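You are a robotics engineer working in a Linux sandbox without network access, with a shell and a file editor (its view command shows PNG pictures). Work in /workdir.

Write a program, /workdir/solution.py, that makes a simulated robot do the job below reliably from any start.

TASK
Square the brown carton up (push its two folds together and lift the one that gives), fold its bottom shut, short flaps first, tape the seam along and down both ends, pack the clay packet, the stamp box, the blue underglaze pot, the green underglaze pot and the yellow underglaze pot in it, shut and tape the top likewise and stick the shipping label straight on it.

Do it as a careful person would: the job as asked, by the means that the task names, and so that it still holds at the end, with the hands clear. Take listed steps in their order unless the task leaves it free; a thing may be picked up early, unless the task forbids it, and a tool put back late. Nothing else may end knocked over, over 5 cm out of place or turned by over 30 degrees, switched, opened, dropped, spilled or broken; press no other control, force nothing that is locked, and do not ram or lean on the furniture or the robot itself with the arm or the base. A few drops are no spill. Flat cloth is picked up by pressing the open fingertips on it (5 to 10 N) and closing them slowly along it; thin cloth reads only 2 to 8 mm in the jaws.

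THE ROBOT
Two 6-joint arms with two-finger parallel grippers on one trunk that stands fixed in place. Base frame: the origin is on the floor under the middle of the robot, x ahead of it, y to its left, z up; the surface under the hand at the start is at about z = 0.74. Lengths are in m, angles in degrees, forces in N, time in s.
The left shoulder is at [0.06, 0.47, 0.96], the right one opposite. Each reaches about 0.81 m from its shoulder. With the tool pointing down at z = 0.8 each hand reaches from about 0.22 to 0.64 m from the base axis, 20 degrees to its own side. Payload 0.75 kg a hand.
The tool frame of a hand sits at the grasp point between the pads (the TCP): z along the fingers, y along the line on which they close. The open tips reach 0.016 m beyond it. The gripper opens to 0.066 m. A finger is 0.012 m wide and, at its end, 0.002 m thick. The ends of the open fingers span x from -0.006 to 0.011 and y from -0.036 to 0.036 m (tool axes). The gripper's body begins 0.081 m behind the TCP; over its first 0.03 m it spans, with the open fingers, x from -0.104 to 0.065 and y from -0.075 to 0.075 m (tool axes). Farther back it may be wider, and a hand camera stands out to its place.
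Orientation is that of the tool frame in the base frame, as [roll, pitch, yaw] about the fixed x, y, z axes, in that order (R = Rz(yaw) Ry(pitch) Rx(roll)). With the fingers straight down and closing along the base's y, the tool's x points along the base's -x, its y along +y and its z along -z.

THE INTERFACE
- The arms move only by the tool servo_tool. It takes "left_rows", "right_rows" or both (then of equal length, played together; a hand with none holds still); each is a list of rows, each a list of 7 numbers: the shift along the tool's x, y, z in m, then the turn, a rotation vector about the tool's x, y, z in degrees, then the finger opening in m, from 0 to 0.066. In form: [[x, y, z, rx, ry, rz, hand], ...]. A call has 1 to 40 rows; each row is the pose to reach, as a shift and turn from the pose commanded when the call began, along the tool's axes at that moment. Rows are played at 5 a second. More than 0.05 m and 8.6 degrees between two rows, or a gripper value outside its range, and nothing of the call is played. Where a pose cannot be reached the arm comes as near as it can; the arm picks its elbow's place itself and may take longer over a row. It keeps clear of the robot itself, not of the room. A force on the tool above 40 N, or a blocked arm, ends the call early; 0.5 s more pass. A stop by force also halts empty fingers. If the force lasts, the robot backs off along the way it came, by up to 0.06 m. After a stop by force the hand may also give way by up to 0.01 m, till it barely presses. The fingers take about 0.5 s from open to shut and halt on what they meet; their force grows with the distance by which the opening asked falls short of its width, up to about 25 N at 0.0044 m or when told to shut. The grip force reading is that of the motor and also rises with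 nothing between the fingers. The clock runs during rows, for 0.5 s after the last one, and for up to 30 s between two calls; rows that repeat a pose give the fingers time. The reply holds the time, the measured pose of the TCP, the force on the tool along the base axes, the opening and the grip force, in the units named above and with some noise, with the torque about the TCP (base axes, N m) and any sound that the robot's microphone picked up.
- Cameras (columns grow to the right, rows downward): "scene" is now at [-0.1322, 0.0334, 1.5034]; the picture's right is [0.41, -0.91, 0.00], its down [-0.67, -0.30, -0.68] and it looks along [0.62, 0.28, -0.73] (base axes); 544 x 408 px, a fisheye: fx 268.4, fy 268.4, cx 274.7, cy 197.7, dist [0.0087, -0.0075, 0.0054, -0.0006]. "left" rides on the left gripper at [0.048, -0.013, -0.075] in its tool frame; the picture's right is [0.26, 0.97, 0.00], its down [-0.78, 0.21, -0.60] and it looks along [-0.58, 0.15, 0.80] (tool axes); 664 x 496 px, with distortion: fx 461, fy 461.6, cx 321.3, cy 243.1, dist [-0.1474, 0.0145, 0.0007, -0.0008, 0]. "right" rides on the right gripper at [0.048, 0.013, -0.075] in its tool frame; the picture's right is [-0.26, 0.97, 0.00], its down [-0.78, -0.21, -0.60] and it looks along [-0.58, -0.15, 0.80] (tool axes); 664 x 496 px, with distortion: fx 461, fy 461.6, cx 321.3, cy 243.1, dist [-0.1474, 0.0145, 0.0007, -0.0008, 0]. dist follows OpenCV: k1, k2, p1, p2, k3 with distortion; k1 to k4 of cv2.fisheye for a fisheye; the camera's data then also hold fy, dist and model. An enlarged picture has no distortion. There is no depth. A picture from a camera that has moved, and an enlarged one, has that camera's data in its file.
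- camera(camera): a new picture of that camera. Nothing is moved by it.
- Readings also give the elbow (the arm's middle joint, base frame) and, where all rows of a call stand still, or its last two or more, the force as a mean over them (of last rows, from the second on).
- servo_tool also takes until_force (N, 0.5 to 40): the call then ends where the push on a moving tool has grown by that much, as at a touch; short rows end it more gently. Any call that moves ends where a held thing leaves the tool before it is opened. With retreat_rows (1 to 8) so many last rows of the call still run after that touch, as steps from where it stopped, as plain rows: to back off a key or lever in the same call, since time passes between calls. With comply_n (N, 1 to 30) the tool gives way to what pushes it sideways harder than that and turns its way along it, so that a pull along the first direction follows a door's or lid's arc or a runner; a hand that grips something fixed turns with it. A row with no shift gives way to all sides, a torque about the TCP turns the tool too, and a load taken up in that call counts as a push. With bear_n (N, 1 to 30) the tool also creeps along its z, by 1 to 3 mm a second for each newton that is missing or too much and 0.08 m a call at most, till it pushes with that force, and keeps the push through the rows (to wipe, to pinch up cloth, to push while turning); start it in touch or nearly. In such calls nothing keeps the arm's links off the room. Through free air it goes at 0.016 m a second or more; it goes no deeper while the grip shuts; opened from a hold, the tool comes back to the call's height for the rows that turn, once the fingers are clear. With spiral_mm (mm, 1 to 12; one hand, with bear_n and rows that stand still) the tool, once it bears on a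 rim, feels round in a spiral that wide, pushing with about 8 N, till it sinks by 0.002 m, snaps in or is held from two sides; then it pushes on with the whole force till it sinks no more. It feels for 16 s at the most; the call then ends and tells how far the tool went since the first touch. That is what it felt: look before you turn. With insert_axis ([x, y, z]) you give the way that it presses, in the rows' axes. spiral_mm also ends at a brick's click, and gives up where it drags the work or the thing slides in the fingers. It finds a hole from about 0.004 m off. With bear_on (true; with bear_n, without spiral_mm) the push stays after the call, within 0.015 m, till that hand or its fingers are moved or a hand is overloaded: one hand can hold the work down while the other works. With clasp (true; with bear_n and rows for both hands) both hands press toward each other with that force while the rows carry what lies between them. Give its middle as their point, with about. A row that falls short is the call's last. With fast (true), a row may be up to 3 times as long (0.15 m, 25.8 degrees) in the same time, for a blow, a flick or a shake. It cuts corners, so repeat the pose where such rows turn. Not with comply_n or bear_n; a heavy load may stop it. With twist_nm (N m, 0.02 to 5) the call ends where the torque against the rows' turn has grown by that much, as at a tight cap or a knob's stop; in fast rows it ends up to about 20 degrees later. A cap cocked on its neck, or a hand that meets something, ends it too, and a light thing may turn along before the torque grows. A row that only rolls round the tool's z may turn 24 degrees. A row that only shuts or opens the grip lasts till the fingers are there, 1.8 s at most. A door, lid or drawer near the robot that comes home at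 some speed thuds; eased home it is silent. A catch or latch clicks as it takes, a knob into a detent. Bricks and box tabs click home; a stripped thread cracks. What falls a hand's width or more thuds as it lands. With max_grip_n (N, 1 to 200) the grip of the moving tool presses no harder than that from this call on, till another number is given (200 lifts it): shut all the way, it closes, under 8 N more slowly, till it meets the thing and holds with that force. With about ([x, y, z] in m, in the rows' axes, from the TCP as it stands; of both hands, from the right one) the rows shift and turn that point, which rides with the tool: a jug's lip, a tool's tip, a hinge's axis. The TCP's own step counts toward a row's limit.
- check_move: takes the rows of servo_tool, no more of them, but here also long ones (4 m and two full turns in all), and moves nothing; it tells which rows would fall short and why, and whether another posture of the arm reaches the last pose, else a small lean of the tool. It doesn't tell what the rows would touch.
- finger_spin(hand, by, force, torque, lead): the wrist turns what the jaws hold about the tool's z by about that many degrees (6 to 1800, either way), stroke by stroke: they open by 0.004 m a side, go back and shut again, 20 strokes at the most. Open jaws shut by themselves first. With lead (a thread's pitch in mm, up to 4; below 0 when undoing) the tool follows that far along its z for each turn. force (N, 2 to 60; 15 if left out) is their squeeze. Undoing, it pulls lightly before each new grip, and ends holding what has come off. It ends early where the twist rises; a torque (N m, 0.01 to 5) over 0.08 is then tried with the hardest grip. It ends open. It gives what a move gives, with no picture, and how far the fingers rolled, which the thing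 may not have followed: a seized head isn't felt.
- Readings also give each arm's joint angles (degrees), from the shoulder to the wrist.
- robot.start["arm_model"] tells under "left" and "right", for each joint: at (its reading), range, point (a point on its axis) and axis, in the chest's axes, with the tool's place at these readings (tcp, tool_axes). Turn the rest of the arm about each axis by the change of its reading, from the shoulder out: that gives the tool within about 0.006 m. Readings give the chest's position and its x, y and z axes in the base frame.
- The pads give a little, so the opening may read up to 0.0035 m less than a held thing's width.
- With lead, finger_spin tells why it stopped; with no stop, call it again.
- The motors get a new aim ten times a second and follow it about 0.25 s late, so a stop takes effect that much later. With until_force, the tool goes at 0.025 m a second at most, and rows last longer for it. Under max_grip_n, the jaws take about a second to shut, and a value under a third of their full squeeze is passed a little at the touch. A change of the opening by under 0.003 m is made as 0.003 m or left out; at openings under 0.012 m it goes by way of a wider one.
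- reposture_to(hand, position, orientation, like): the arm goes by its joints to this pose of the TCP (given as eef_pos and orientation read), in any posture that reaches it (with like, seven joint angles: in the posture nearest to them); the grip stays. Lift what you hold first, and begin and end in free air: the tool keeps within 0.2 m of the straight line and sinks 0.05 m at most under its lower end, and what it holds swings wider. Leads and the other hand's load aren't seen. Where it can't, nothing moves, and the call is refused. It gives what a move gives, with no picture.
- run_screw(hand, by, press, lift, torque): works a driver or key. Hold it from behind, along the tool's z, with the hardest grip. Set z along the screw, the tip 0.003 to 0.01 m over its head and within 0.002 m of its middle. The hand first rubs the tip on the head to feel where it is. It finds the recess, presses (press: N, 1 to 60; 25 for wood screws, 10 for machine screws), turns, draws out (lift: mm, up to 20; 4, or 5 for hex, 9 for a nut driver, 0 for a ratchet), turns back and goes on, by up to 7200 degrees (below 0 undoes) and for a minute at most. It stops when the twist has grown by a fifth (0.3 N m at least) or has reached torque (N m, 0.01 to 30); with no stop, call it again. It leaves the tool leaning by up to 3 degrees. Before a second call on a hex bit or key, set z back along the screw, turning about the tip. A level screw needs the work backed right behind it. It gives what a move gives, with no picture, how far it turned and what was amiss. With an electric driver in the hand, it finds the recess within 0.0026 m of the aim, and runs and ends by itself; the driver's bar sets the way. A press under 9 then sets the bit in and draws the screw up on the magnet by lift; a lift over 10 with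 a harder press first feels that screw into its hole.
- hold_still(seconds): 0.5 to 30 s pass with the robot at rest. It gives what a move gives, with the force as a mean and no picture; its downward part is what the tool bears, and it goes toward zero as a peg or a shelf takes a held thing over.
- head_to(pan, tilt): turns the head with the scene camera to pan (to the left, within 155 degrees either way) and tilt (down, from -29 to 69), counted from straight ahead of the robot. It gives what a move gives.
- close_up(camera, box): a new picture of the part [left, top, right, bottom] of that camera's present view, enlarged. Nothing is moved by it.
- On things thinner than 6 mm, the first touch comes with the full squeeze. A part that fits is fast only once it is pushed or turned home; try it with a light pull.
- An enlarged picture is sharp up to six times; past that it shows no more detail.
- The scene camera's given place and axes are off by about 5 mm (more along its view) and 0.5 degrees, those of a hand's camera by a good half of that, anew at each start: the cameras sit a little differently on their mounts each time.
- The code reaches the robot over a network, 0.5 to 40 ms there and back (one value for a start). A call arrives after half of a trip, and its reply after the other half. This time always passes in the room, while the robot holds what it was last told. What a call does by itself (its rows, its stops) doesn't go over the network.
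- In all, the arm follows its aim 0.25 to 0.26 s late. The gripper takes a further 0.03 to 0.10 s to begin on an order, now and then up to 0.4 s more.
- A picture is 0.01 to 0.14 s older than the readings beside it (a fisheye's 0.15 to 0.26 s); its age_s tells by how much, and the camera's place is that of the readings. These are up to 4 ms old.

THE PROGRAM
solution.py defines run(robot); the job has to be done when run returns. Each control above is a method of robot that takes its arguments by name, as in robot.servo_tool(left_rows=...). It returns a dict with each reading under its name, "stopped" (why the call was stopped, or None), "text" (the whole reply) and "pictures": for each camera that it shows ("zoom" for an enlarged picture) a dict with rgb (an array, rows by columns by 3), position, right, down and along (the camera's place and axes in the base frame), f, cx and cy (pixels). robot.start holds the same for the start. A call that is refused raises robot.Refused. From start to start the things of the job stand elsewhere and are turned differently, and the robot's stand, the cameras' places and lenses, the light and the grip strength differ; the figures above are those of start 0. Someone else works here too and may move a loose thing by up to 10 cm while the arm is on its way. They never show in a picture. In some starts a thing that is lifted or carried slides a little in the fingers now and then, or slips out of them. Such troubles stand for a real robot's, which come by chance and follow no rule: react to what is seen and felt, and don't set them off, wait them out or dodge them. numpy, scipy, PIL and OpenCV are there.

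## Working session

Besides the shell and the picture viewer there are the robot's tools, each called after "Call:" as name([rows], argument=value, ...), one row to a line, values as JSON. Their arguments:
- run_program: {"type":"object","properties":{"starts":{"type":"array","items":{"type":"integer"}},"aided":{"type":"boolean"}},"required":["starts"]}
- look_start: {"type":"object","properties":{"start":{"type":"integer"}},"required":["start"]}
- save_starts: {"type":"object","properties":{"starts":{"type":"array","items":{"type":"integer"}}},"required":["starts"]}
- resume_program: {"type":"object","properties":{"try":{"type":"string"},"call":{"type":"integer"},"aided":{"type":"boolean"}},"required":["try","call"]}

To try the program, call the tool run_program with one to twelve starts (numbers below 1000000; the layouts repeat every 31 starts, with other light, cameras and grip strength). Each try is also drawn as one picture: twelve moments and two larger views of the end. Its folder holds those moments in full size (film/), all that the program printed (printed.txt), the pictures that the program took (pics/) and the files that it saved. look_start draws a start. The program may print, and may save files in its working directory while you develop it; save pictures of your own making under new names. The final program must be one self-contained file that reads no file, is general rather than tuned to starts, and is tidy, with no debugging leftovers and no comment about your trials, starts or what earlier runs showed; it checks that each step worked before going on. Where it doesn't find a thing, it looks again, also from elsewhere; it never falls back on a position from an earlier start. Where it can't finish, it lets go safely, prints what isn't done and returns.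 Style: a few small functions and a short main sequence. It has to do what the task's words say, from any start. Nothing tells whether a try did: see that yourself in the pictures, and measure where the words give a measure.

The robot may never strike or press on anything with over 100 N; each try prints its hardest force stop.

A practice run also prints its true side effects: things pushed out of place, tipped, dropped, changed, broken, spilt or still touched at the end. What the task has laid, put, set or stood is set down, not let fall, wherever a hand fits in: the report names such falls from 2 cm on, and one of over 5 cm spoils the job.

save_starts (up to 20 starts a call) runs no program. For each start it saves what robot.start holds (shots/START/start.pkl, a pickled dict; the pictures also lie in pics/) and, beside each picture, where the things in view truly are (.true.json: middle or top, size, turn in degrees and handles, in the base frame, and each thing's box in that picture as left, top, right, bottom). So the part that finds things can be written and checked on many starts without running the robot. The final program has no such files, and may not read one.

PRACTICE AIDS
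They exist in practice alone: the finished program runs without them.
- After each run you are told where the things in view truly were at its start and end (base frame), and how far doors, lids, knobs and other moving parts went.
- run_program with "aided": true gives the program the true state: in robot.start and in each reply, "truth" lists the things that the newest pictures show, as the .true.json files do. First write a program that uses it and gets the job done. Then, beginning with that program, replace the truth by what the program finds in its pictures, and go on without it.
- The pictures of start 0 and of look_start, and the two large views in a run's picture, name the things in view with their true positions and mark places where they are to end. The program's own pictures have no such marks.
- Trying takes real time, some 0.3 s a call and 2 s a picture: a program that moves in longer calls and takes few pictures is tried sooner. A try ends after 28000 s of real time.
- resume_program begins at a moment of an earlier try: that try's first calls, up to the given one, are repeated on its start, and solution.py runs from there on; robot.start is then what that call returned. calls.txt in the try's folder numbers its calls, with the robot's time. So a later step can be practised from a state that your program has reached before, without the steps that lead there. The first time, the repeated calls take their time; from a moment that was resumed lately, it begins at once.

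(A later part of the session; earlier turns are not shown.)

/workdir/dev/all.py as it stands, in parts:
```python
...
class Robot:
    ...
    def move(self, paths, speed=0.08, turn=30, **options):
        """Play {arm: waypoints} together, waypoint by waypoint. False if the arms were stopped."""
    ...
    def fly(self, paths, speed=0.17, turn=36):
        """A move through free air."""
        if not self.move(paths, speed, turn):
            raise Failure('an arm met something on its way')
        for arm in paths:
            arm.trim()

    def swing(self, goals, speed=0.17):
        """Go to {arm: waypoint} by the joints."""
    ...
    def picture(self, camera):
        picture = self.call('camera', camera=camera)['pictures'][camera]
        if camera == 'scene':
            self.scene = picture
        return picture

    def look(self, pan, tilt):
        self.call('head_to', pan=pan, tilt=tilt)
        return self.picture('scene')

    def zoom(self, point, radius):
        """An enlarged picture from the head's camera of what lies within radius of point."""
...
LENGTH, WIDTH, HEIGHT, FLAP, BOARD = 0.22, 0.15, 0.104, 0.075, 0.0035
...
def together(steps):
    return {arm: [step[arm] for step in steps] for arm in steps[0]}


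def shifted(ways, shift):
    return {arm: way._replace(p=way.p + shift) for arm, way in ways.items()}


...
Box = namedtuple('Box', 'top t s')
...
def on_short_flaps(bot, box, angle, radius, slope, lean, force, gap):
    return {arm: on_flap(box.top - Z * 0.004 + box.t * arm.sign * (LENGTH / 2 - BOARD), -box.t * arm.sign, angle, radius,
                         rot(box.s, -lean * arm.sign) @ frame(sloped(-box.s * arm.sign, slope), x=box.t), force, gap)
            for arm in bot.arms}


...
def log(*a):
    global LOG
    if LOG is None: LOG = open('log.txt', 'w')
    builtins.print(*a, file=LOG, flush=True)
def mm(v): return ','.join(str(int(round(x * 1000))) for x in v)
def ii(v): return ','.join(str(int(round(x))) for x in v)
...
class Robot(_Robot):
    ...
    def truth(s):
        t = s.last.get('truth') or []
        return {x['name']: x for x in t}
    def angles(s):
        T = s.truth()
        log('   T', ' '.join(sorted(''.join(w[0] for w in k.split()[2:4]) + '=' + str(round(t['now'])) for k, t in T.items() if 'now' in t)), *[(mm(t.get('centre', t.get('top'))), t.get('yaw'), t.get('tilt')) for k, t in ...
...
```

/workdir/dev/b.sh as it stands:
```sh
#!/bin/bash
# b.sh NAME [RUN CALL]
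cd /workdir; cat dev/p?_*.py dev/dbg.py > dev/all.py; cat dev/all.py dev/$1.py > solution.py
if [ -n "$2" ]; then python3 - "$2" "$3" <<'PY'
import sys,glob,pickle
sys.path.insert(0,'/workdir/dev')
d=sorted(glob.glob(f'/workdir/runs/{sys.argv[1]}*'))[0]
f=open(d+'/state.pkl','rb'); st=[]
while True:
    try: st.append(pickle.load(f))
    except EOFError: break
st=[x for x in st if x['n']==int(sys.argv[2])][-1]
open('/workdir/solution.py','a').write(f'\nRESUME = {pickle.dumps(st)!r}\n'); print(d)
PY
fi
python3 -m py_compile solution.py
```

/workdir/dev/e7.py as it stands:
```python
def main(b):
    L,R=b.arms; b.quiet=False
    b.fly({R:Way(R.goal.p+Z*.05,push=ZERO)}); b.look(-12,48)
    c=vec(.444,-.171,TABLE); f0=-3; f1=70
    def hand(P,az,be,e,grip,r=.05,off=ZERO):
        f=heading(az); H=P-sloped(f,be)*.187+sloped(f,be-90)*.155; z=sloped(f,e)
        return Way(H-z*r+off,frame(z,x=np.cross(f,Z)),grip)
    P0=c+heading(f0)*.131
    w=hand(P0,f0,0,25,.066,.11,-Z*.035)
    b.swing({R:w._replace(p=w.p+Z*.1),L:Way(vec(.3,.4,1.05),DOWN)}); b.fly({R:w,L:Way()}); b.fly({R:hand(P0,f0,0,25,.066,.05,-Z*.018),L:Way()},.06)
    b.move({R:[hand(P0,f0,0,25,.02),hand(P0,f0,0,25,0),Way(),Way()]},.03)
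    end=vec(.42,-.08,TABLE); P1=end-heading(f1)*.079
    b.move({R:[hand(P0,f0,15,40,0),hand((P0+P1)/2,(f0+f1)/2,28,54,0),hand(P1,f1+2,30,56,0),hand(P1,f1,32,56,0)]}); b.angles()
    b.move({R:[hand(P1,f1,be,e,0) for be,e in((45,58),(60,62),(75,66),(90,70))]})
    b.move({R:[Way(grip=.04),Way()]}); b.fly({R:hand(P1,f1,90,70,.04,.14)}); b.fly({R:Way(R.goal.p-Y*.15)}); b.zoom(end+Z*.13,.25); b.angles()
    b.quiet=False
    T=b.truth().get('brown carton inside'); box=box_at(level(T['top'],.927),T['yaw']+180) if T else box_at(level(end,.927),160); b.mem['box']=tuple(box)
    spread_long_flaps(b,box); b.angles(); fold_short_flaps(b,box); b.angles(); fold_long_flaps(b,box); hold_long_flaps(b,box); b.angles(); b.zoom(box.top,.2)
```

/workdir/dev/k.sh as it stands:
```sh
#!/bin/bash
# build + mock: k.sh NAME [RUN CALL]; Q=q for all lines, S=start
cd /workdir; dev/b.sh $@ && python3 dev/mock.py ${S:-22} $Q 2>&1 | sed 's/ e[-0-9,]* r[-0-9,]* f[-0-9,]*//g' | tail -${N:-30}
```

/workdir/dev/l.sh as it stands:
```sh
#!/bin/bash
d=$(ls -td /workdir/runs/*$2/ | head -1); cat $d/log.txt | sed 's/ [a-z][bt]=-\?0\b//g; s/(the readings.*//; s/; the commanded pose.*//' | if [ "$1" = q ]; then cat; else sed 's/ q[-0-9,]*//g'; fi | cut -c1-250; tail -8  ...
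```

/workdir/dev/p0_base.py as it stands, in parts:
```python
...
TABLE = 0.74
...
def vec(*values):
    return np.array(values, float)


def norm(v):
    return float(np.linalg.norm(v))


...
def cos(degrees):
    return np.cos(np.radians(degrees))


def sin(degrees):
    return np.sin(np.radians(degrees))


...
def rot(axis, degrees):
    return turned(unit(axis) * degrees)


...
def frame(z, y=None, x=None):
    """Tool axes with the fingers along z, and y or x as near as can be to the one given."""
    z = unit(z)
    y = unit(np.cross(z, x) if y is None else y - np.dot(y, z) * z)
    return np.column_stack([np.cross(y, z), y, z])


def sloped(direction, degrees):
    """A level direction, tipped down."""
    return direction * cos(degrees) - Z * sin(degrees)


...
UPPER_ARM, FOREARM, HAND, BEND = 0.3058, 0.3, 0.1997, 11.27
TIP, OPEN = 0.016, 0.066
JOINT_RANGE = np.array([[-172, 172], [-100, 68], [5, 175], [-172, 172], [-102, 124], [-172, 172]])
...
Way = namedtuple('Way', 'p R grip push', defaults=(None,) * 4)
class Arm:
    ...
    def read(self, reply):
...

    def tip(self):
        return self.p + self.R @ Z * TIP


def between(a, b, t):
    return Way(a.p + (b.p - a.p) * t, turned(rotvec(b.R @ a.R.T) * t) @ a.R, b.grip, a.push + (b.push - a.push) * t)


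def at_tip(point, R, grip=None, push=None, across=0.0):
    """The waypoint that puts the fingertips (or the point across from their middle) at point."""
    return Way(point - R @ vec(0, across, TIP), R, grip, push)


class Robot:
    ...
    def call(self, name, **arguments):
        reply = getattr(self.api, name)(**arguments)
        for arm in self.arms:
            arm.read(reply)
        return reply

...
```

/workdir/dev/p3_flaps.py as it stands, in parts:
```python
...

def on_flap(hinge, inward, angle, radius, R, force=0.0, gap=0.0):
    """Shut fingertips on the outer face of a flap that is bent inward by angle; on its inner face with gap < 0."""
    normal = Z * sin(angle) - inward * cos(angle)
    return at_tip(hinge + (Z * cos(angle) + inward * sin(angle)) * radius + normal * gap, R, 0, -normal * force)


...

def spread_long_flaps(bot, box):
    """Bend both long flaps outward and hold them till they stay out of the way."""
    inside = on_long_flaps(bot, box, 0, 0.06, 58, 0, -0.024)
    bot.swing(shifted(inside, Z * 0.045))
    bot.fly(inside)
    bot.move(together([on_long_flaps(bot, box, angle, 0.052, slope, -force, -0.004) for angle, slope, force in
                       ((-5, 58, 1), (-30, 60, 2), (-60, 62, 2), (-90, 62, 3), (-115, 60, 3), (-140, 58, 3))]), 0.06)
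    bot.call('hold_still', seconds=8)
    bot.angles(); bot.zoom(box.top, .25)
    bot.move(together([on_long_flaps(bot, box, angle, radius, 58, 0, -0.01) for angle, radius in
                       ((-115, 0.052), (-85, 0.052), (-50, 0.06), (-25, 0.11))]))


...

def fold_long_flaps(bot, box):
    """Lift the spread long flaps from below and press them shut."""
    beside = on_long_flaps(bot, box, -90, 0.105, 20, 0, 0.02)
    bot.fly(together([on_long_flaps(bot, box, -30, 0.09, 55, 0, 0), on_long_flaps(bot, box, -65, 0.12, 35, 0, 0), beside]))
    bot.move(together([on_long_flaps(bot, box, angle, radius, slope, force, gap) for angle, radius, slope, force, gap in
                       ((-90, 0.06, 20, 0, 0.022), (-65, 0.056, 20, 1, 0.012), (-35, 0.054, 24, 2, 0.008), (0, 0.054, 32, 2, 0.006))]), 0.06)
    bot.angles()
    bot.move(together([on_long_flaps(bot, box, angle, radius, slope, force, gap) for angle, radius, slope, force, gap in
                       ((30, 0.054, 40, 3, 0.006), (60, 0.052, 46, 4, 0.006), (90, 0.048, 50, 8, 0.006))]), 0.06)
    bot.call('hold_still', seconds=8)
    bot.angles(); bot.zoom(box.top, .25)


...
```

```bash
cd /workdir; dev/l.sh; python3 dev/m.py - 3 400
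```

```text
40 R p427,-257,963 e-2,-5,2 r0,0,0 f0,1,-2 w40 |
43 R p289,-164,1008 e1,-1,1 r0,0,0 f0,4,0 w66 | L p297,434,1038 e-3,34,-12 r-2,0,0 f3,-1,1 w0 |
44 R p290,-164,909 e2,-1,2 r0,0,0 f0,0,2 w66 | L p295,410,1045 e-5,10,-5 r0,0,0 f-2,2,-3 w0 |
45 R p343,-166,898 e0,0,-1 r0,0,0 f-1,-4,2 w66 | L p300,403,1049 e-1,3,-1 r0,0,0 f-3,2,-3 w0 |
46 R p345,-164,921 e2,2,5 r0,0,0 f0,-1,1 w3 |
47 R p356,-252,1011 e-1,0,-1 r0,0,0 f2,-1,-2 w2 |
   T bb=-11 bw=93 fb=1 lw=87 rw=87 ('353,-282,827', -22.0, 41) ('356,-269,918', -22.0, None)
48 R p440,-22,980 e0,3,6 r1,0,0 f-4,-4,4 w3 |
49 R p440,-22,973 e-1,2,-1 r0,0,0 f-1,-2,1 w40 |
50 R p430,-51,1050 e0,2,-8 r-1,1,0 f1,2,-2 w40 |
51 R p431,-204,1060 e2,0,1 r0,0,0 f5,3,2 w40 |
   T bb=2 bw=89 fb=1 ft=1 lw=91 rw=91 ('414,-111,871', -20.0, 90) ('440,-39,921', -20.0, None)
53 L p465,12,1040 e8,-4,-6 r1,1,0 f-7,6,-2 w0 | R p423,-94,1047 e0,0,2 r0,0,0 f-4,-4,-2 w0 |
54 L p459,15,1000 e3,-1,0 r0,0,0 f9,-7,4 w0 | R p421,-94,1001 e-2,0,0 r0,0,1 f1,0,2 w0 |
55 L p479,72,910 e1,-1,7 r-1,-1,0 f2,3,7 w0 | R p401,-149,905 e-1,2,2 r0,0,0 f-1,-3,6 w0 |
   T bb=-151 bt=3 bw=88 fb=-134 ft=-1 lw=92 rw=92 ('417,-107,871', -19.0, 90) ('443,-35,921', -19.0, None)
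58 L p477,76,1038 e-1,2,-6 r0,0,0 f-4,4,-3 w0 | R p402,-152,1042 e0,-1,-2 r0,0,0 f1,0,-3 w0 |
   T bb=-91 bt=1 bw=89 fb=-80 lw=91 rw=91 ('416,-110,871', -19.0, 90) ('441,-38,921', -19.0, None)
   ! no IK 59 right 5 567,-94,1047 d 0.603
59 L p310,15,996 e-2,-2,0 r0,0,0 f0,0,2 w0 | R p567,-95,988 e0,-1,-8 r-1,1,0 f10,6,0 w0 |
60 L p346,-5,892 e-12,-1,-10 r1,1,-1 f4,-6,0 w0 | R p537,-86,910 e15,-12,9 r0,-1,-2 f-6,-3,3 w0 |
   T bw=108 fb=-80 ft=1 lb=1 lw=72 rw=72 ('492,-130,871', 19.0, 87) ('467,-61,925', 19.0, None)
63 L p381,-7,969 e1,2,-6 r1,0,0 f5,-6,0 w0 | R p502,-69,974 e1,0,-1 r0,0,0 f8,6,1 w0 |
   T bb=-90 bw=108 fb=-79 lb=1 lw=72 rw=72 ('498,-132,871', 16.0, 90) ('477,-58,921', 16.0, None)
64 L p502,146,913 e1,2,0 r0,0,0 f1,-1,3 w0 | R p379,-219,918 e0,3,6 r1,-1,0 f2,0,2 w0 |
65 L p461,45,984 e-7,-4,-5 r0,1,-1 f0,1,-2 w0 | R p414,-126,990 e1,2,0 r0,0,0 f-5,-2,0 w0 |
   T bb=-78 bt=1 bw=99 fb=-75 lw=81 rw=81 ('491,-169,869', 13.0, 79) ('476,-105,933', 13.0, None)
66 L p450,6,923 e2,11,-22 r2,2,0 f-4,5,0 w0 | R p434,-78,938 e2,-5,-7 r0,1,-1 f-2,-2,7 w0 |
   T bb=-71 bt=1 bw=100 fb=-75 lb=3 lw=80 ('488,-199,866', 8.0, 82) ('479,-131,926', 8.0, None)
69 L p369,12,1012 e-1,0,-3 r0,1,0 f5,-6,1 w60 |
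   T bb=-74 bt=1 bw=99 fb=-75 lb=3 lw=81 ('488,-196,867', 8.0, 82) ('478,-127,926', 8.0, None)
70 L p362,0,929 e-1,8,-20 r3,1,0 f1,0,2 w50 |
71 R p406,-149,1022 e2,-1,-3 r0,0,0 f5,3,2 w0 |
   T bb=-73 bt=1 bw=100 fb=-75 lb=1 lw=80 ('488,-185,871', 11.0, 84) ('475,-115,928', 11.0, None)
/workdir/runs/032_start22 6
```

View /workdir/tmp/m.png

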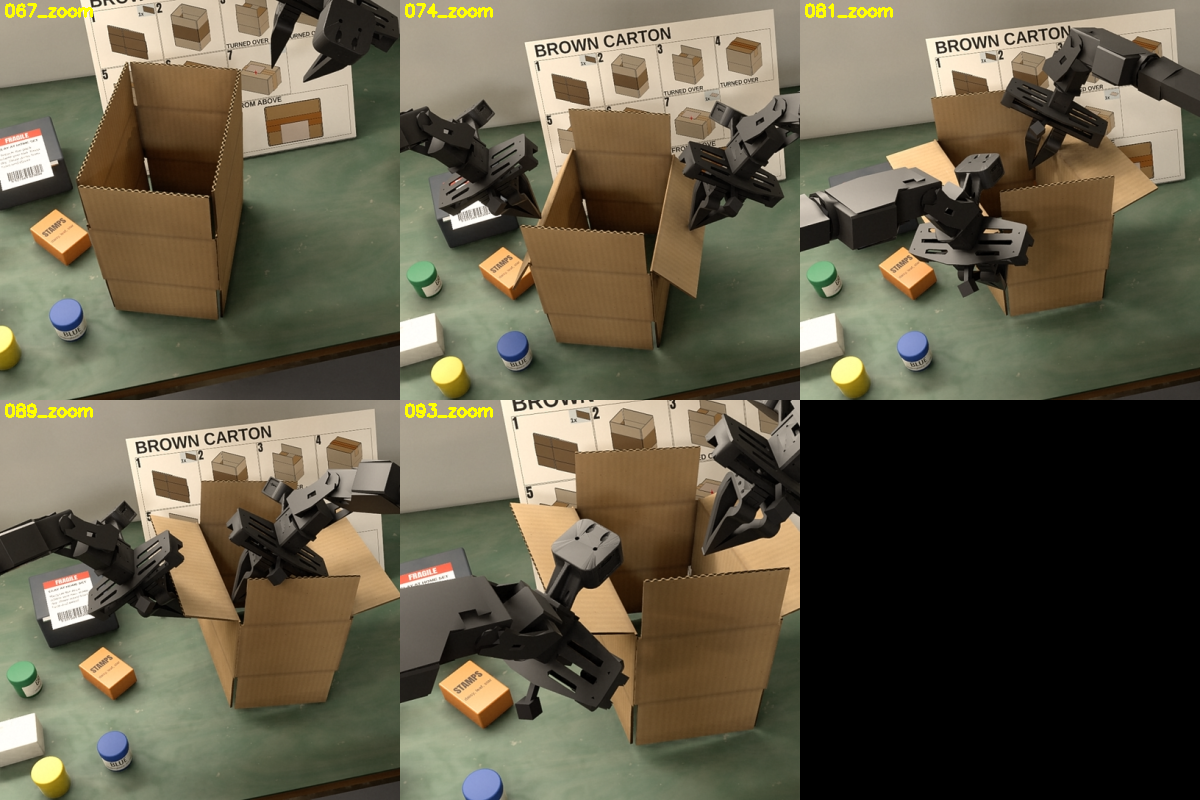

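```bash
cd /workdir; ls runs/032_start22/film; tail -32 runs/032_start22/calls.txt | cut -c1-100
```

```text
00_65s.png
01_68s.png
02_74s.png
03_82s.png
04_88s.png
05_97s.png
06_110s.png
07_119s.png
08_128s.png
09_136s.png
10_147s.png
11_153s.png
41 68.4 s head_to
42 68.5 s camera
43 72.9 s servo_tool
44 74.0 s servo_tool
45 75.5 s servo_tool
46 77.9 s servo_tool
47 82.4 s servo_tool
48 86.8 s servo_tool
49 87.9 s servo_tool
50 89.1 s servo_tool
51 90.6 s servo_tool
52 90.6 s close_up
53 96.5 s servo_tool
54 97.7 s servo_tool
55 101.4 s servo_tool
56 109.9 s hold_still
57 110.0 s close_up
58 112.7 s servo_tool
59 114.9 s servo_tool
60 119.0 s servo_tool
61 127.5 s hold_still
62 127.6 s close_up
63 129.7 s servo_tool
64 132.5 s servo_tool
65 136.0 s servo_tool
66 138.4 s servo_tool
67 146.9 s hold_still
68 146.9 s close_up
69 149.8 s servo_tool
70 152.0 s servo_tool
71 153.3 s servo_tool
72 153.3 s close_up
```

```bash
cd /workdir; cat > dev/e8.py <<'E'
def main(b):
    box=Box(*b.mem['box']); b.look(-12,48); b.angles()
    outside = on_short_flaps(b, box, 0, 0.06, 58, 0, 0, 0.032)
    b.fly(together([shifted(outside, Z * 0.05), outside])); b.zoom(box.top,.22); b.angles()
    for angle, radius, slope, lean, force in ((0, 0.06, 58, 0, 1), (15, 0.058, 60, 3, 2),(30, 0.058, 60, 5, 2), (60, 0.055, 62, 10, 2)):
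        b.move(on_short_flaps(b, box, angle, radius, slope, lean, force, 0.01),.06); b.zoom(box.top,.22); b.angles()
E
dev/b.sh e8 032 58
```

```text
/workdir/runs/032_start22
```

Call:
resume_program(try="runs/032_start22", call=58, aided=true)

```text
start 22: the program ran to its end; ended at 120 s after 12 calls; force stops 0; side effects: carton left bottom is still touched; picture: runs/033_start22/film.png
truly, at the start (base frame, m): brown carton middle [0.429, -0.042, 0.742], turned -90.0 degrees; clay packet middle [0.393, 0.279, 0.759], turned 7.0 degrees; brown carton inside top [0.38, -0.042, 0.818], turned -90.0 degrees; stamp box middle [0.492, 0.137, 0.756], turned -51.0 degrees; blue underglaze pot middle [0.34, 0.128, 0.763], turned -78.0 degrees; green underglaze pot middle [0.501, 0.263, 0.763], turned 10.0 degrees; yellow underglaze pot middle [0.318, 0.215, 0.763], turned 116.0 degrees; shipping label middle [0.613, 0.182, 0.815], turned -79.0 degrees; brown carton left bottom flap middle [0.339, -0.007, 0.748], turned to 0.0 degrees (shut 90.0, open 0.0); brown carton front bottom flap middle [0.335, -0.042, 0.742], turned to 0.0 degrees (shut 90.0, open 0.0); label feeder middle [0.639, 0.186, 0.777], turned -79.0 degrees; brown carton left wall middle [0.429, -0.007, 0.748], turned to 2.0 degrees (shut 90.0, open 0.0); brown carton back bottom flap middle [0.335, -0.192, 0.751], turned to 0.0 degrees (shut 90.0, open 0.0); brown carton left top flap middle [0.519, -0.007, 0.748], turned to 0.0 degrees (shut 90.0, open 0.0); brown carton back wall middle [0.429, -0.192, 0.751], turned to 178.0 degrees (shut 90.0, open 0.0); middle mould piece middle [0.5, 0.579, 0.779], turned -85.0 degrees
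truly, at the end (base frame, m): brown carton middle [0.491, -0.103, 0.872], turned 9.0 degrees; clay packet middle [0.393, 0.279, 0.759], turned 7.0 degrees; brown carton inside top [0.479, -0.028, 0.921], turned 9.0 degrees; stamp box middle [0.492, 0.137, 0.756], turned -51.0 degrees; blue underglaze pot middle [0.34, 0.128, 0.763], turned -78.0 degrees; green underglaze pot middle [0.501, 0.263, 0.763], turned 10.0 degrees; yellow underglaze pot middle [0.318, 0.215, 0.763], turned 116.0 degrees; shipping label middle [0.613, 0.182, 0.815], turned -79.0 degrees; brown carton left bottom flap middle [0.396, -0.045, 0.962], turned to 5.3 degrees (shut 90.0, open 0.0); brown carton front bottom flap middle [0.498, -0.14, 0.934], turned to -79.7 degrees (shut 90.0, open 0.0); brown carton left wall middle [0.392, -0.045, 0.872], turned to 71.5 degrees (shut 90.0, open 0.0); brown carton right bottom flap middle [0.614, -0.01, 0.961], turned to -0.4 degrees (shut 90.0, open 0.0); brown carton back wall middle [0.514, 0.048, 0.872], turned to 108.5 degrees (shut 90.0, open 0.0); brown carton back bottom flap middle [0.508, 0.086, 0.927], turned to -90.8 degrees (shut 90.0, open 0.0); brown carton right wall middle [0.613, -0.01, 0.871], turned to 71.5 degrees (shut 90.0, open 0.0); brown carton left top flap middle [0.392, -0.045, 0.782], turned to 0.1 degrees (shut 90.0, open 0.0)
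truly, parts that move: brown carton left bottom flap turns from 90 (shut) to 0 (open) degrees: 0 at the start, 0 to 9.5 on the way, 5.3 at the end; brown carton front bottom flap turns from 90 (shut) to 0 (open) degrees: 0 at the start, -133.7 to 1.2 on the way, -79.7 at the end; brown carton left wall turns from 90 (shut) to 0 (open) degrees: 2 at the start, 2 to 92 on the way, 71.5 at the end; brown carton back bottom flap turns from 90 (shut) to 0 (open) degrees: 0 at the start, -151 to 16.1 on the way, -90.8 at the end; brown carton left top flap turns from 90 (shut) to 0 (open) degrees: 0 at the start, 0 to 0.1 on the way, 0.1 at the end; brown carton back wall turns from 90 (shut) to 0 (open) degrees: 178 at the start, 88 to 178 on the way, 108.5 at the end; brown carton right wall turns from 90 (shut) to 0 (open) degrees: 89.6 at the start, 66.2 to 92 on the way, 71.5 at the end; brown carton right bottom flap turns from 90 (shut) to 0 (open) degrees: -0 at the start, -0.4 to 9.9 on the way, -0.4 at the end
```

```bash
cd /workdir; dev/l.sh; python3 dev/m.py - 3 420 zoom
```

```text
   T bb=-91 bt=1 bw=89 fb=-80 lw=91 rw=91 ('416,-110,871', -19.0, 90) ('441,-38,921', -19.0, None)
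   ! no IK 61 right 5 567,-94,1047 d 0.603
61 L p312,15,996 e-1,-1,-1 r0,-1,0 f1,-1,2 w0 | R p568,-95,988 e0,-1,-9 r-1,1,0 f10,7,2 w0 |
   T bb=-91 bw=89 fb=-80 lw=91 rw=91 ('416,-110,871', -19.0, 90) ('441,-38,921', -19.0, None)
63 L p333,12,995 e0,4,-1 r0,0,0 f-6,6,-2 w0 | R p548,-87,996 e1,0,0 r0,0,0 f10,5,1 w0 |
   T bb=-91 bw=94 fb=-80 lb=6 lw=86 rb=5 rw=86 ('410,-106,871', -20.0, 90) ('436,-34,921', -20.0, None)
65 L p347,6,993 e0,3,-2 r0,1,0 f-6,7,-1 w0 | R p535,-83,1000 e2,-2,5 r0,-1,0 f-4,-5,-1 w0 |
   T bb=-91 bw=114 fb=-80 lb=10 lw=66 rb=10 rw=66 ('412,-82,871', -8.0, 90) ('423,-6,921', -8.0, None)
67 L p362,2,990 e2,4,-2 r0,0,0 f-6,6,-1 w0 | R p512,-69,989 e-7,7,-3 r0,0,1 f5,4,0 w0 |
   T bb=-91 bw=109 fb=-80 lb=4 lw=71 rw=71 ('458,-94,872', 4.0, 90) ('453,-17,921', 4.0, None)
69 L p380,-7,971 e-1,2,-2 r0,0,0 f-4,4,1 w0 | R p497,-66,975 e-3,2,2 r0,0,0 f1,0,2 w0 |
   T bb=-91 bw=108 fb=-80 lb=5 lw=72 rw=72 ('491,-103,872', 9.0, 90) ('479,-28,921', 9.0, None)
/workdir/runs/033_start22 6
```

View /workdir/tmp/m.png

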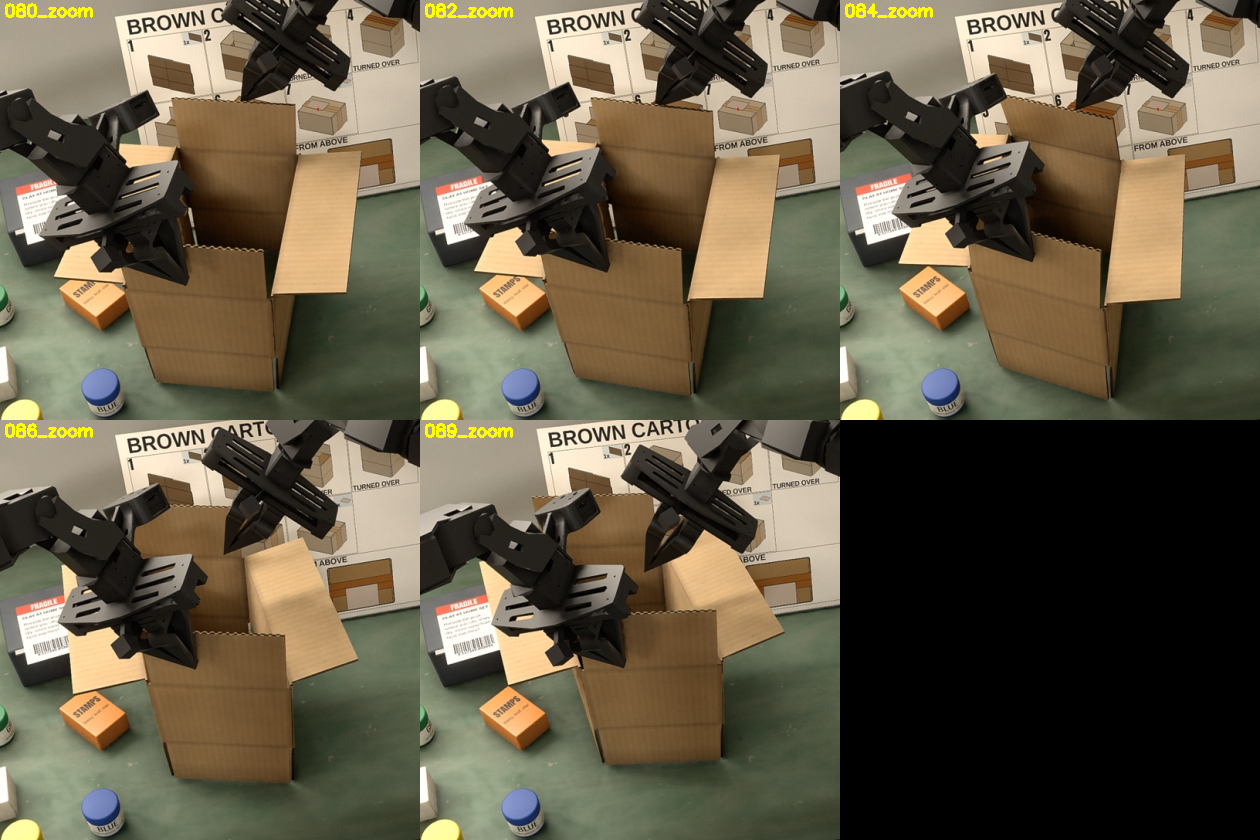

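```bash
cd /workdir
python3 - <<'E'
s=open('dev/p0_base.py').read()
s=s.replace('''    def tip(self):
        return self.p + self.R @ Z * TIP
''','''    def tip(self):
        return self.p + self.R @ Z * TIP

    def touch(self, point, R, grip=None, push=None):
        """The waypoint with the fingertips at point; the hand leans from R as far as its reach needs."""
        axis = np.cross(R @ Z, point - self.shoulder)
        for lean in range(45):
            leant = rot(axis, lean) @ R
            if norm(point - leant @ Z * (HAND + TIP) - self.shoulder) < REACH:
                break
        return Way(point - leant @ Z * TIP, leant, grip, push)
''').replace("TIP, OPEN = 0.016, 0.066","TIP, OPEN, REACH = 0.016, 0.066, 0.58")
open('dev/p0_base.py','w').write(s)
s=open('dev/p3_flaps.py').read()
a=s.index('def on_flap'); b=s.index('def spread_long')
s=s[:a]+'''def on_flap(arm, hinge, inward, angle, radius, R, grip, force, gap):
    """Fingertips on the outer face of a flap that is bent inward by angle; on its inner face with gap < 0."""
    normal = Z * sin(angle) - inward * cos(angle)
    return arm.touch(hinge + (Z * cos(angle) + inward * sin(angle)) * radius + normal * gap, R, grip, -normal * force)


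def on_long_flaps(bot, box, angle, radius, slope, force, gap):
    return {arm: on_flap(arm, box.top + box.s * arm.sign * (WIDTH - BOARD) / 2, -box.s * arm.sign, angle, radius,
                         frame(sloped(-Y * arm.sign, slope), x=-X), 0, force, gap) for arm in bot.arms}


def on_short_flaps(bot, box, angle, radius, slope, force, gap):
    return {arm: on_flap(arm, box.top - Z * 0.004 + box.t * arm.sign * (LENGTH / 2 - BOARD), -box.t * arm.sign, angle, radius,
                         frame(sloped(-box.t * arm.sign, slope), x=box.t), 0.05, force, gap) for arm in bot.arms}


'''+s[b:]
a=s.index('    outside = on_short'); b=s.index('def fold_long')
s=s[:a]+'''    outside = on_short_flaps(bot, box, 0, 0.05, 80, 0, 0.034)
    bot.fly(together([shifted(outside, Z * 0.06), outside]))
    bot.move(together([on_short_flaps(bot, box, angle, radius, slope, force, 0.011) for angle, radius, slope, force in
                       ((0, 0.05, 80, 1), (30, 0.05, 75, 2), (60, 0.05, 70, 2))]), 0.06)
    bot.angles(); bot.zoom(box.top, .25)
    bot.move(together([on_short_flaps(bot, box, angle, radius, slope, force, gap) for angle, radius, slope, force, gap in
                       ((90, 0.048, 70, 3, 0.005), (120, 0.045, 75, 3, 0.007), (145, 0.042, 80, 3, 0.01), (165, 0.042, 84, 5, 0.011))]), 0.06)
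    bot.call('hold_still', seconds=8)
    bot.angles(); bot.zoom(box.top, .25)
    bot.move(together([on_short_flaps(bot, box, angle, radius, slope, 0, 0.012) for angle, radius, slope in
                       ((140, 0.042, 80), (105, 0.045, 75), (60, 0.055, 70))]))


'''+s[b:]
open('dev/p3_flaps.py','w').write(s)
s=open('dev/e7.py').read()
s=s.replace("end=vec(.42,-.08,TABLE)","end=vec(.41,-.07,TABLE)").replace("hand(P1,f1+2,30,56,0),hand(P1,f1,32,56,0)]","hand(P1,f1+2,26,52,0),hand(P1,f1,27,52,0)]").replace("(f0+f1)/2,28,54,0)","(f0+f1)/2,24,52,0)")
s=s.replace("[hand(P1,f1,be,e,0) for be,e in((45,58),(60,62),(75,66),(90,70))]","[hand(P1,f1,be,e,0,.05,-Z*dz) for be,e,dz in((35,54,.007),(45,58,.009),(60,62,.009),(75,66,.006),(90,70,0))]")
s=s.replace("L,R=b.arms; b.quiet=False","L,R=b.arms; b.quiet=True")
open('dev/e7.py','w').write(s)
E
Q=q N=50 dev/k.sh e7 021 39 | cut -c1-200
```

```text
/workdir/runs/021_start22
53 L p429,-20,1044 w0 q46,40,38,23,78,46 | R p392,-121,1037 w0 q36,11,86,28,67,29 |
54 L p425,-14,1006 w0 q46,36,52,23,69,41 | R p393,-124,999 w0 q36,12,92,30,60,24 |
55 L p438,37,891 w0 q41,36,75,31,53,25 | R p370,-180,902 w0 q31,11,114,40,45,4 |
58 L p450,42,1040 w0 q40,32,53,25,75,38 | R p373,-183,1055 w0 q30,0,97,30,67,22 |
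   ! no IK 59 right 5 540,-123,1048 d 0.604
59 L p276,-21,990 w50 q69,33,56,-7,85,50 | R p539,-123,998 w50 q33,39,45,9,79,54 |
60 L p348,-40,959 w50 q65,41,49,-15,78,48 | R p473,-96,961 w50 q36,42,46,19,89,59 |
62 L p318,-44,891 w50 q65,49,45,-4,83,43 | R p503,-117,892 w50 q37,48,46,5,84,59 |
65 L p344,-45,976 w50 q66,40,47,-15,79,47 | R p476,-100,978 w50 q35,40,46,19,89,58 |
66 L p473,116,905 w0 q22,35,96,88,60,-36 | R p349,-254,908 w0 q6,15,134,84,70,-56 |
67 L p431,9,998 w0 q38,27,82,64,49,1 | R p383,-153,996 w0 q25,7,113,70,55,-17 |
68 L p414,-35,926 w0 q47,39,66,34,52,32 | R p398,-104,932 w0 q35,19,99,44,48,10 |
71 L p338,-21,1023 w60 q64,21,75,-12,54,23 |
72 L p329,-31,916 w50 q65,29,81,-15,45,29 |
73 R p374,-181,1029 w0 q27,0,105,41,61,12 |
```

```bash
cd /workdir; python3 - <<'E'
s=open('dev/p3_flaps.py').read()
s=s.replace('''    outside = on_short_flaps(bot, box, 0, 0.05, 80, 0, 0.034)
    bot.fly(together([shifted(outside, Z * 0.06), outside]))''','''    bot.fly(together([on_short_flaps(bot, box, 0, radius, 80, 0, 0.034) for radius in (0.11, 0.05)]))''')
s=s.replace('''    inside = on_long_flaps(bot, box, 0, 0.06, 58, 0, -0.024)
    bot.swing(shifted(inside, Z * 0.045))
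    bot.fly(inside)''','''    bot.swing(on_long_flaps(bot, box, 0, 0.105, 58, 0, -0.024))
    bot.fly(on_long_flaps(bot, box, 0, 0.055, 58, 0, -0.024))''')
open('dev/p3_flaps.py','w').write(s)
E
dev/k.sh e7 021 39 | cut -c1-200
```

```text
/workdir/runs/021_start22
```

Call:
resume_program(try="runs/021_start22", call=39, aided=true)

```text
start 22: the program ran to its end; ended at 132 s after 27 calls; force stops 0; side effects: carton right bottom is still touched; carton front bottom is still touched; picture: runs/034_start22/film.png
truly, at the start (base frame, m): brown carton middle [0.429, -0.042, 0.742], turned -90.0 degrees; clay packet middle [0.393, 0.279, 0.759], turned 7.0 degrees; brown carton inside top [0.38, -0.042, 0.818], turned -90.0 degrees; stamp box middle [0.492, 0.137, 0.756], turned -51.0 degrees; blue underglaze pot middle [0.34, 0.128, 0.763], turned -78.0 degrees; green underglaze pot middle [0.501, 0.263, 0.763], turned 10.0 degrees; yellow underglaze pot middle [0.318, 0.215, 0.763], turned 116.0 degrees; shipping label middle [0.613, 0.182, 0.815], turned -79.0 degrees; brown carton left bottom flap middle [0.339, -0.007, 0.748], turned to 0.0 degrees (shut 90.0, open 0.0); brown carton front bottom flap middle [0.335, -0.042, 0.742], turned to 0.0 degrees (shut 90.0, open 0.0); label feeder middle [0.639, 0.186, 0.777], turned -79.0 degrees; brown carton left wall middle [0.429, -0.007, 0.748], turned to 2.0 degrees (shut 90.0, open 0.0); brown carton back bottom flap middle [0.335, -0.192, 0.751], turned to 0.0 degrees (shut 90.0, open 0.0); brown carton left top flap middle [0.519, -0.007, 0.748], turned to 0.0 degrees (shut 90.0, open 0.0); brown carton back wall middle [0.429, -0.192, 0.751], turned to 178.0 degrees (shut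 90.0, open 0.0); middle mould piece middle [0.5, 0.579, 0.779], turned -85.0 degrees
truly, at the end (base frame, m): brown carton middle [0.388, -0.267, 0.953], turned 31.0 degrees; clay packet middle [0.393, 0.279, 0.759], turned 7.0 degrees; brown carton inside top [0.346, -0.19, 0.927], turned 31.0 degrees; stamp box middle [0.492, 0.137, 0.756], turned -51.0 degrees; blue underglaze pot middle [0.34, 0.128, 0.763], turned -78.0 degrees; green underglaze pot middle [0.501, 0.263, 0.763], turned 10.0 degrees; yellow underglaze pot middle [0.318, 0.215, 0.763], turned 116.0 degrees; shipping label middle [0.613, 0.182, 0.815], turned -79.0 degrees; brown carton right bottom flap middle [0.4, -0.134, 0.957], turned to 51.5 degrees (shut 90.0, open 0.0); brown carton front bottom flap middle [0.373, -0.261, 1.011], turned to -103.7 degrees (shut 90.0, open 0.0); brown carton right wall middle [0.461, -0.163, 0.913], turned to 92.4 degrees (shut 90.0, open 0.0); brown carton back bottom flap middle [0.311, -0.119, 0.842], turned to -90.3 degrees (shut 90.0, open 0.0); brown carton front top flap middle [0.433, -0.322, 0.893], turned to 0.7 degrees (shut 90.0, open 0.0); brown carton right top flap middle [0.505, -0.217, 0.856], turned to -0.0 degrees (shut 90.0, open 0.0); brown carton back wall middle [0.347, -0.176, 0.836], turned to 87.6 degrees (shut 90.0, open 0.0); brown carton left bottom flap middle [0.23, -0.225, 0.934], turned to 1.0 degrees (shut 90.0, open 0.0)
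truly, parts that move: brown carton left bottom flap turns from 90 (shut) to 0 (open) degrees: 0 at the start, -1 to 3.5 on the way, 1 at the end; brown carton front bottom flap turns from 90 (shut) to 0 (open) degrees: 0 at the start, -138.2 to 1 on the way, -103.7 at the end; brown carton left wall turns from 90 (shut) to 0 (open) degrees: 2 at the start, 2 to 98.4 on the way, 64.9 at the end; brown carton back bottom flap turns from 90 (shut) to 0 (open) degrees: 0 at the start, -152.1 to 17.6 on the way, -90.3 at the end; brown carton left top flap turns from 90 (shut) to 0 (open) degrees: 0 at the start, 0 to 0.1 on the way, 0.1 at the end; brown carton back wall turns from 90 (shut) to 0 (open) degrees: 178 at the start, 81.6 to 178 on the way, 87.6 at the end; brown carton right wall turns from 90 (shut) to 0 (open) degrees: 89.6 at the start, 38.2 to 98.4 on the way, 92.4 at the end; brown carton right bottom flap turns from 90 (shut) to 0 (open) degrees: -0 at the start, -0 to 51.5 on the way, 51.5 at the end
```

```bash
cd /workdir; dev/l.sh; python3 dev/m.py - 3 420 zoom
```

```text
   T bb=-14 bw=84 fb=1 lw=96 rw=96 ('367,-268,808', -23.0, 32) ('365,-268,899', -23.0, None)
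   T bb=3 bw=84 fb=1 ft=2 lb=-1 lw=96 rw=96 ('404,-160,871', -18.0, 90) ('429,-87,921', -18.0, None)
53 L p448,-33,1040 e5,-3,-4 r1,0,0 f-8,8,-3 w0 | R p412,-145,1045 e-1,-2,-1 r0,0,0 f-3,-2,-1 w0 |
54 L p447,-33,1001 e4,-1,6 r0,-1,0 f0,1,4 w0 | R p416,-143,999 e2,0,3 r0,0,0 f0,0,1 w0 |
55 L p462,24,906 e-1,-2,3 r0,0,0 f2,1,8 w0 | R p393,-196,906 e-2,4,3 r0,0,1 f-2,-3,7 w0 |
   T bb=-152 bt=3 bw=85 fb=-138 ft=-1 lw=95 rw=95 ('402,-156,871', -17.0, 90) ('425,-83,921', -17.0, None)
58 L p463,27,1033 e0,0,-12 r1,1,0 f0,1,-4 w0 | R p393,-199,1043 e-1,1,-1 r0,0,0 f0,-1,-3 w0 |
   T bb=-92 bt=1 bw=87 fb=-83 lb=-1 lw=93 rw=93 ('400,-162,871', -16.0, 90) ('422,-88,921', -16.0, None)
59 L p293,-42,984 e0,0,-5 r1,1,0 f-5,10,-3 w50 | R p558,-134,989 e-2,2,1 r0,0,0 f-8,-5,-3 w50 |
60 L p355,-64,970 e-3,-1,-2 r0,0,0 f-1,-1,3 w50 | R p496,-112,968 e0,1,-4 r0,0,0 f1,-2,1 w50 |
   T bb=-91 bw=142 fb=-82 lb=3 lw=38 rb=4 rw=38 ('400,-180,871', 38.0, 90) ('352,-120,921', 38.0, None)
62 L p360,-65,942 e14,-7,41 r-4,-4,0 f4,3,20 w50 | R p515,-108,944 e5,7,43 r4,-3,-1 f-8,-2,29 w50 |
   T bb=-114 bt=3 bw=124 fb=-100 lb=1 lw=56 rb=9 rw=56 ('433,-186,870', 44.0, 89) ('380,-131,920', 44.0, None)
65 L p361,-64,967 e-1,0,-9 r1,0,0 f1,0,-3 w50 | R p493,-111,969 e1,1,-7 r-1,0,0 f2,1,-4 w50 |
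   T bb=-92 bw=115 fb=-83 lb=1 lw=65 rb=2 rw=65 ('414,-189,871', 42.0, 90) ('363,-132,921', 42.0, None)
   ! 66 stopped in row 7 (left hand): the arm was blocked
66 L p370,-40,1012 e0,0,0 r0,0,0 f-9,2,-2 w0 | R p414,-183,1012 e0,0,0 r0,0,0 f-4,-2,1 w3 |
FAILURE an arm met something on its way
/workdir/runs/034_start22 6
```

View /workdir/tmp/m.png

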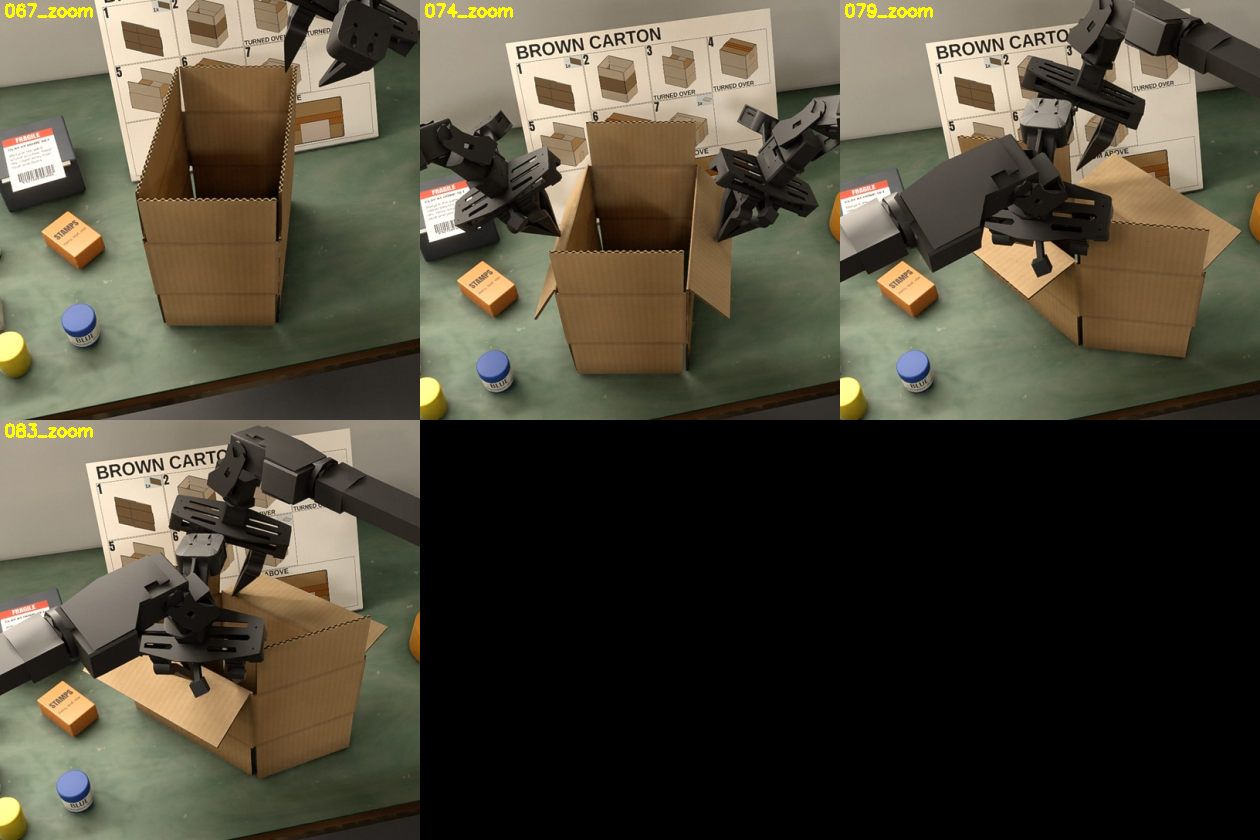

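```bash
cd /workdir; cat dev/e6.py; cat > dev/e8.py <<'E'
def main(b):
    box=Box(*b.mem['box']); b.look(-12,48); b.quiet=True
    def st(k):
        T=b.truth(); f=lambda n:mm([(np.array(T[n]['centre'])-box.top)@a for a in(box.t,box.s)]) if n in T else '-'
        log(k,'near',f('brown carton left wall'),'far',f('brown carton right wall'),*[mm([(a.tip()-box.top)@x for x in(box.t,box.s,Z)])+' '+ii(a.R[:,1]*100) for a in b.arms]); b.angles()
    st(-1)
    for k,a in enumerate((-8,0,5,10,15,20,26,32,40)):
        b.move(on_short_flaps(b, box, a, .05, 80, 1, 0.011),.06); st(a)
        if a in(5,20): b.zoom(box.top,.2); b.picture('left'); b.picture('right'); b.picture('scene')
E
dev/b.sh e8 034 59
```

```text
ROLLER=vec(.235,-.033,0)
def gunway(r,t,n,al,Tg,push=ZERO):
    gx=-(cos(al)*t+sin(al)*n); gy=-sin(al)*t+cos(al)*n; G=np.column_stack([gx,gy,np.cross(gx,gy)])
    return Way(r+G@(Tg[0]-ROLLER),G@Tg[1],0,push)
Tg=(vec(.04,0,-.004),rot(Y,-36)@DOWN)
c=vec(.42,-.118,.927); t=heading(135); s=heading(45)
def main(b):
    L,R=b.arms; b.look(-12,48)
    def S(inward,up,e,Fin=0,Fdown=0,turn=0):
        return {a:at_tip(c-Z*.004+t*a.sign*(.107-inward)+Z*up,frame(sloped(rot(Z,-turn*(a is R))@t*-a.sign,e),x=Z),0,-t*a.sign*Fin-Z*Fdown) for a in b.arms}
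    b.swing(shifted(S(-.03,.06,50,turn=27),Z*.03)); b.fly(S(-.025,.06,50,turn=27))
    b.move(together([S(-.008,.06,50,1,0,27),S(.02,.058,50,2,1,15),S(.04,.04,52,2,2),S(.046,.012,55,1,3),S(.04,-.012,62,0,3),S(.034,-.019,70,-1,2)]),.05); b.angles()
    b.move(S(.014,-.019,80,-7,2),.03); b.angles(); b.call('hold_still',seconds=8); b.angles(); b.zoom(c,.22)
    b.move(together([S(.034,-.019,72),S(.04,.02,65),S(.03,.11,55,turn=20)]),.06); b.angles()
    def flap(H,d,a,r,Rt,F=0,off=0):
        n=Z*sin(a)-d*cos(a); return at_tip(H+(Z*cos(a)+d*sin(a))*r+n*(.0035+.006+off),Rt,0,-n*F)
    RL,RR=frame(sloped(heading(-75),52),x=-X),frame(sloped(s,50),x=-Z)
    S=lambda a,r,F=0,off=0:{L:flap(c+s*.073+t*.02,-s,a,r,RL,F,off),R:flap(c-s*.073+t*.0,s,a,r,RR,F,off)}
    b.swing(shifted(S(0,.06,0,.03),Z*.06)); b.fly(S(0,.06,0,.025)); b.zoom(c,.22)
    b.move(together([S(a,r,F) for a,r,F in((0,.06,0),(25,.058,2),(50,.055,3))]),.05); b.angles()
    b.move(together([S(a,r,F) for a,r,F in((75,.052,4),(90,.05,7),(95,.05,9))]),.05); b.call('hold_still',seconds=8); b.angles(); b.zoom(c,.22)
    b.move(together([S(a,.05) for a in(80,60,45)]),.05); b.fly(shifted(S(45,.05,0,.02),Z*.06)); b.angles()
/workdir/runs/034_start22
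```

Call:
resume_program(try="runs/034_start22", call=59, aided=true)

```text
start 22: the program ran to its end; ended at 123 s after 19 calls; force stops 0; side effects: carton right bottom is still touched; carton left bottom is still touched; picture: runs/035_start22/film.png
truly, at the start (base frame, m): brown carton middle [0.429, -0.042, 0.742], turned -90.0 degrees; clay packet middle [0.393, 0.279, 0.759], turned 7.0 degrees; brown carton inside top [0.38, -0.042, 0.818], turned -90.0 degrees; stamp box middle [0.492, 0.137, 0.756], turned -51.0 degrees; blue underglaze pot middle [0.34, 0.128, 0.763], turned -78.0 degrees; green underglaze pot middle [0.501, 0.263, 0.763], turned 10.0 degrees; yellow underglaze pot middle [0.318, 0.215, 0.763], turned 116.0 degrees; shipping label middle [0.613, 0.182, 0.815], turned -79.0 degrees; brown carton left bottom flap middle [0.339, -0.007, 0.748], turned to 0.0 degrees (shut 90.0, open 0.0); brown carton front bottom flap middle [0.335, -0.042, 0.742], turned to 0.0 degrees (shut 90.0, open 0.0); label feeder middle [0.639, 0.186, 0.777], turned -79.0 degrees; brown carton left wall middle [0.429, -0.007, 0.748], turned to 2.0 degrees (shut 90.0, open 0.0); brown carton back bottom flap middle [0.335, -0.192, 0.751], turned to 0.0 degrees (shut 90.0, open 0.0); brown carton left top flap middle [0.519, -0.007, 0.748], turned to 0.0 degrees (shut 90.0, open 0.0); brown carton back wall middle [0.429, -0.192, 0.751], turned to 178.0 degrees (shut 90.0, open 0.0); middle mould piece middle [0.5, 0.579, 0.779], turned -85.0 degrees
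truly, at the end (base frame, m): brown carton middle [0.379, -0.196, 0.871], turned 19.0 degrees; clay packet middle [0.393, 0.279, 0.759], turned 7.0 degrees; stamp box middle [0.492, 0.137, 0.756], turned -51.0 degrees; blue underglaze pot middle [0.34, 0.128, 0.763], turned -78.0 degrees; green underglaze pot middle [0.501, 0.263, 0.763], turned 10.0 degrees; yellow underglaze pot middle [0.318, 0.215, 0.763], turned 116.0 degrees; shipping label middle [0.613, 0.182, 0.815], turned -79.0 degrees; brown carton right bottom flap middle [0.508, -0.087, 0.961], turned to 7.3 degrees (shut 90.0, open 0.0); brown carton left bottom flap middle [0.305, -0.161, 0.961], turned to 5.4 degrees (shut 90.0, open 0.0); brown carton back bottom flap middle [0.423, -0.017, 0.926], turned to -91.3 degrees (shut 90.0, open 0.0); brown carton right wall middle [0.513, -0.089, 0.871], turned to 48.2 degrees (shut 90.0, open 0.0); brown carton back wall middle [0.435, -0.053, 0.871], turned to 131.8 degrees (shut 90.0, open 0.0); brown carton left wall middle [0.302, -0.16, 0.871], turned to 48.2 degrees (shut 90.0, open 0.0); brown carton front bottom flap middle [0.392, -0.231, 0.932], turned to -82.3 degrees (shut 90.0, open 0.0); brown carton right top flap middle [0.513, -0.089, 0.782], turned to -0.0 degrees (shut 90.0, open 0.0); brown carton left top flap middle [0.302, -0.16, 0.782], turned to 0.1 degrees (shut 90.0, open 0.0)
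truly, parts that move: brown carton left bottom flap turns from 90 (shut) to 0 (open) degrees: 0 at the start, -1 to 7.6 on the way, 5.4 at the end; brown carton front bottom flap turns from 90 (shut) to 0 (open) degrees: 0 at the start, -138.2 to 1 on the way, -82.3 at the end; brown carton left wall turns from 90 (shut) to 0 (open) degrees: 2 at the start, 2 to 98.4 on the way, 48.2 at the end; brown carton back bottom flap turns from 90 (shut) to 0 (open) degrees: 0 at the start, -152.1 to 17.6 on the way, -91.3 at the end; brown carton left top flap turns from 90 (shut) to 0 (open) degrees: 0 at the start, 0 to 0.1 on the way, 0.1 at the end; brown carton back wall turns from 90 (shut) to 0 (open) degrees: 178 at the start, 81.6 to 178 on the way, 131.8 at the end; brown carton right wall turns from 90 (shut) to 0 (open) degrees: 89.6 at the start, 48.2 to 98.4 on the way, 48.2 at the end; brown carton right bottom flap turns from 90 (shut) to 0 (open) degrees: -0 at the start, -0 to 10.1 on the way, 7.3 at the end
```

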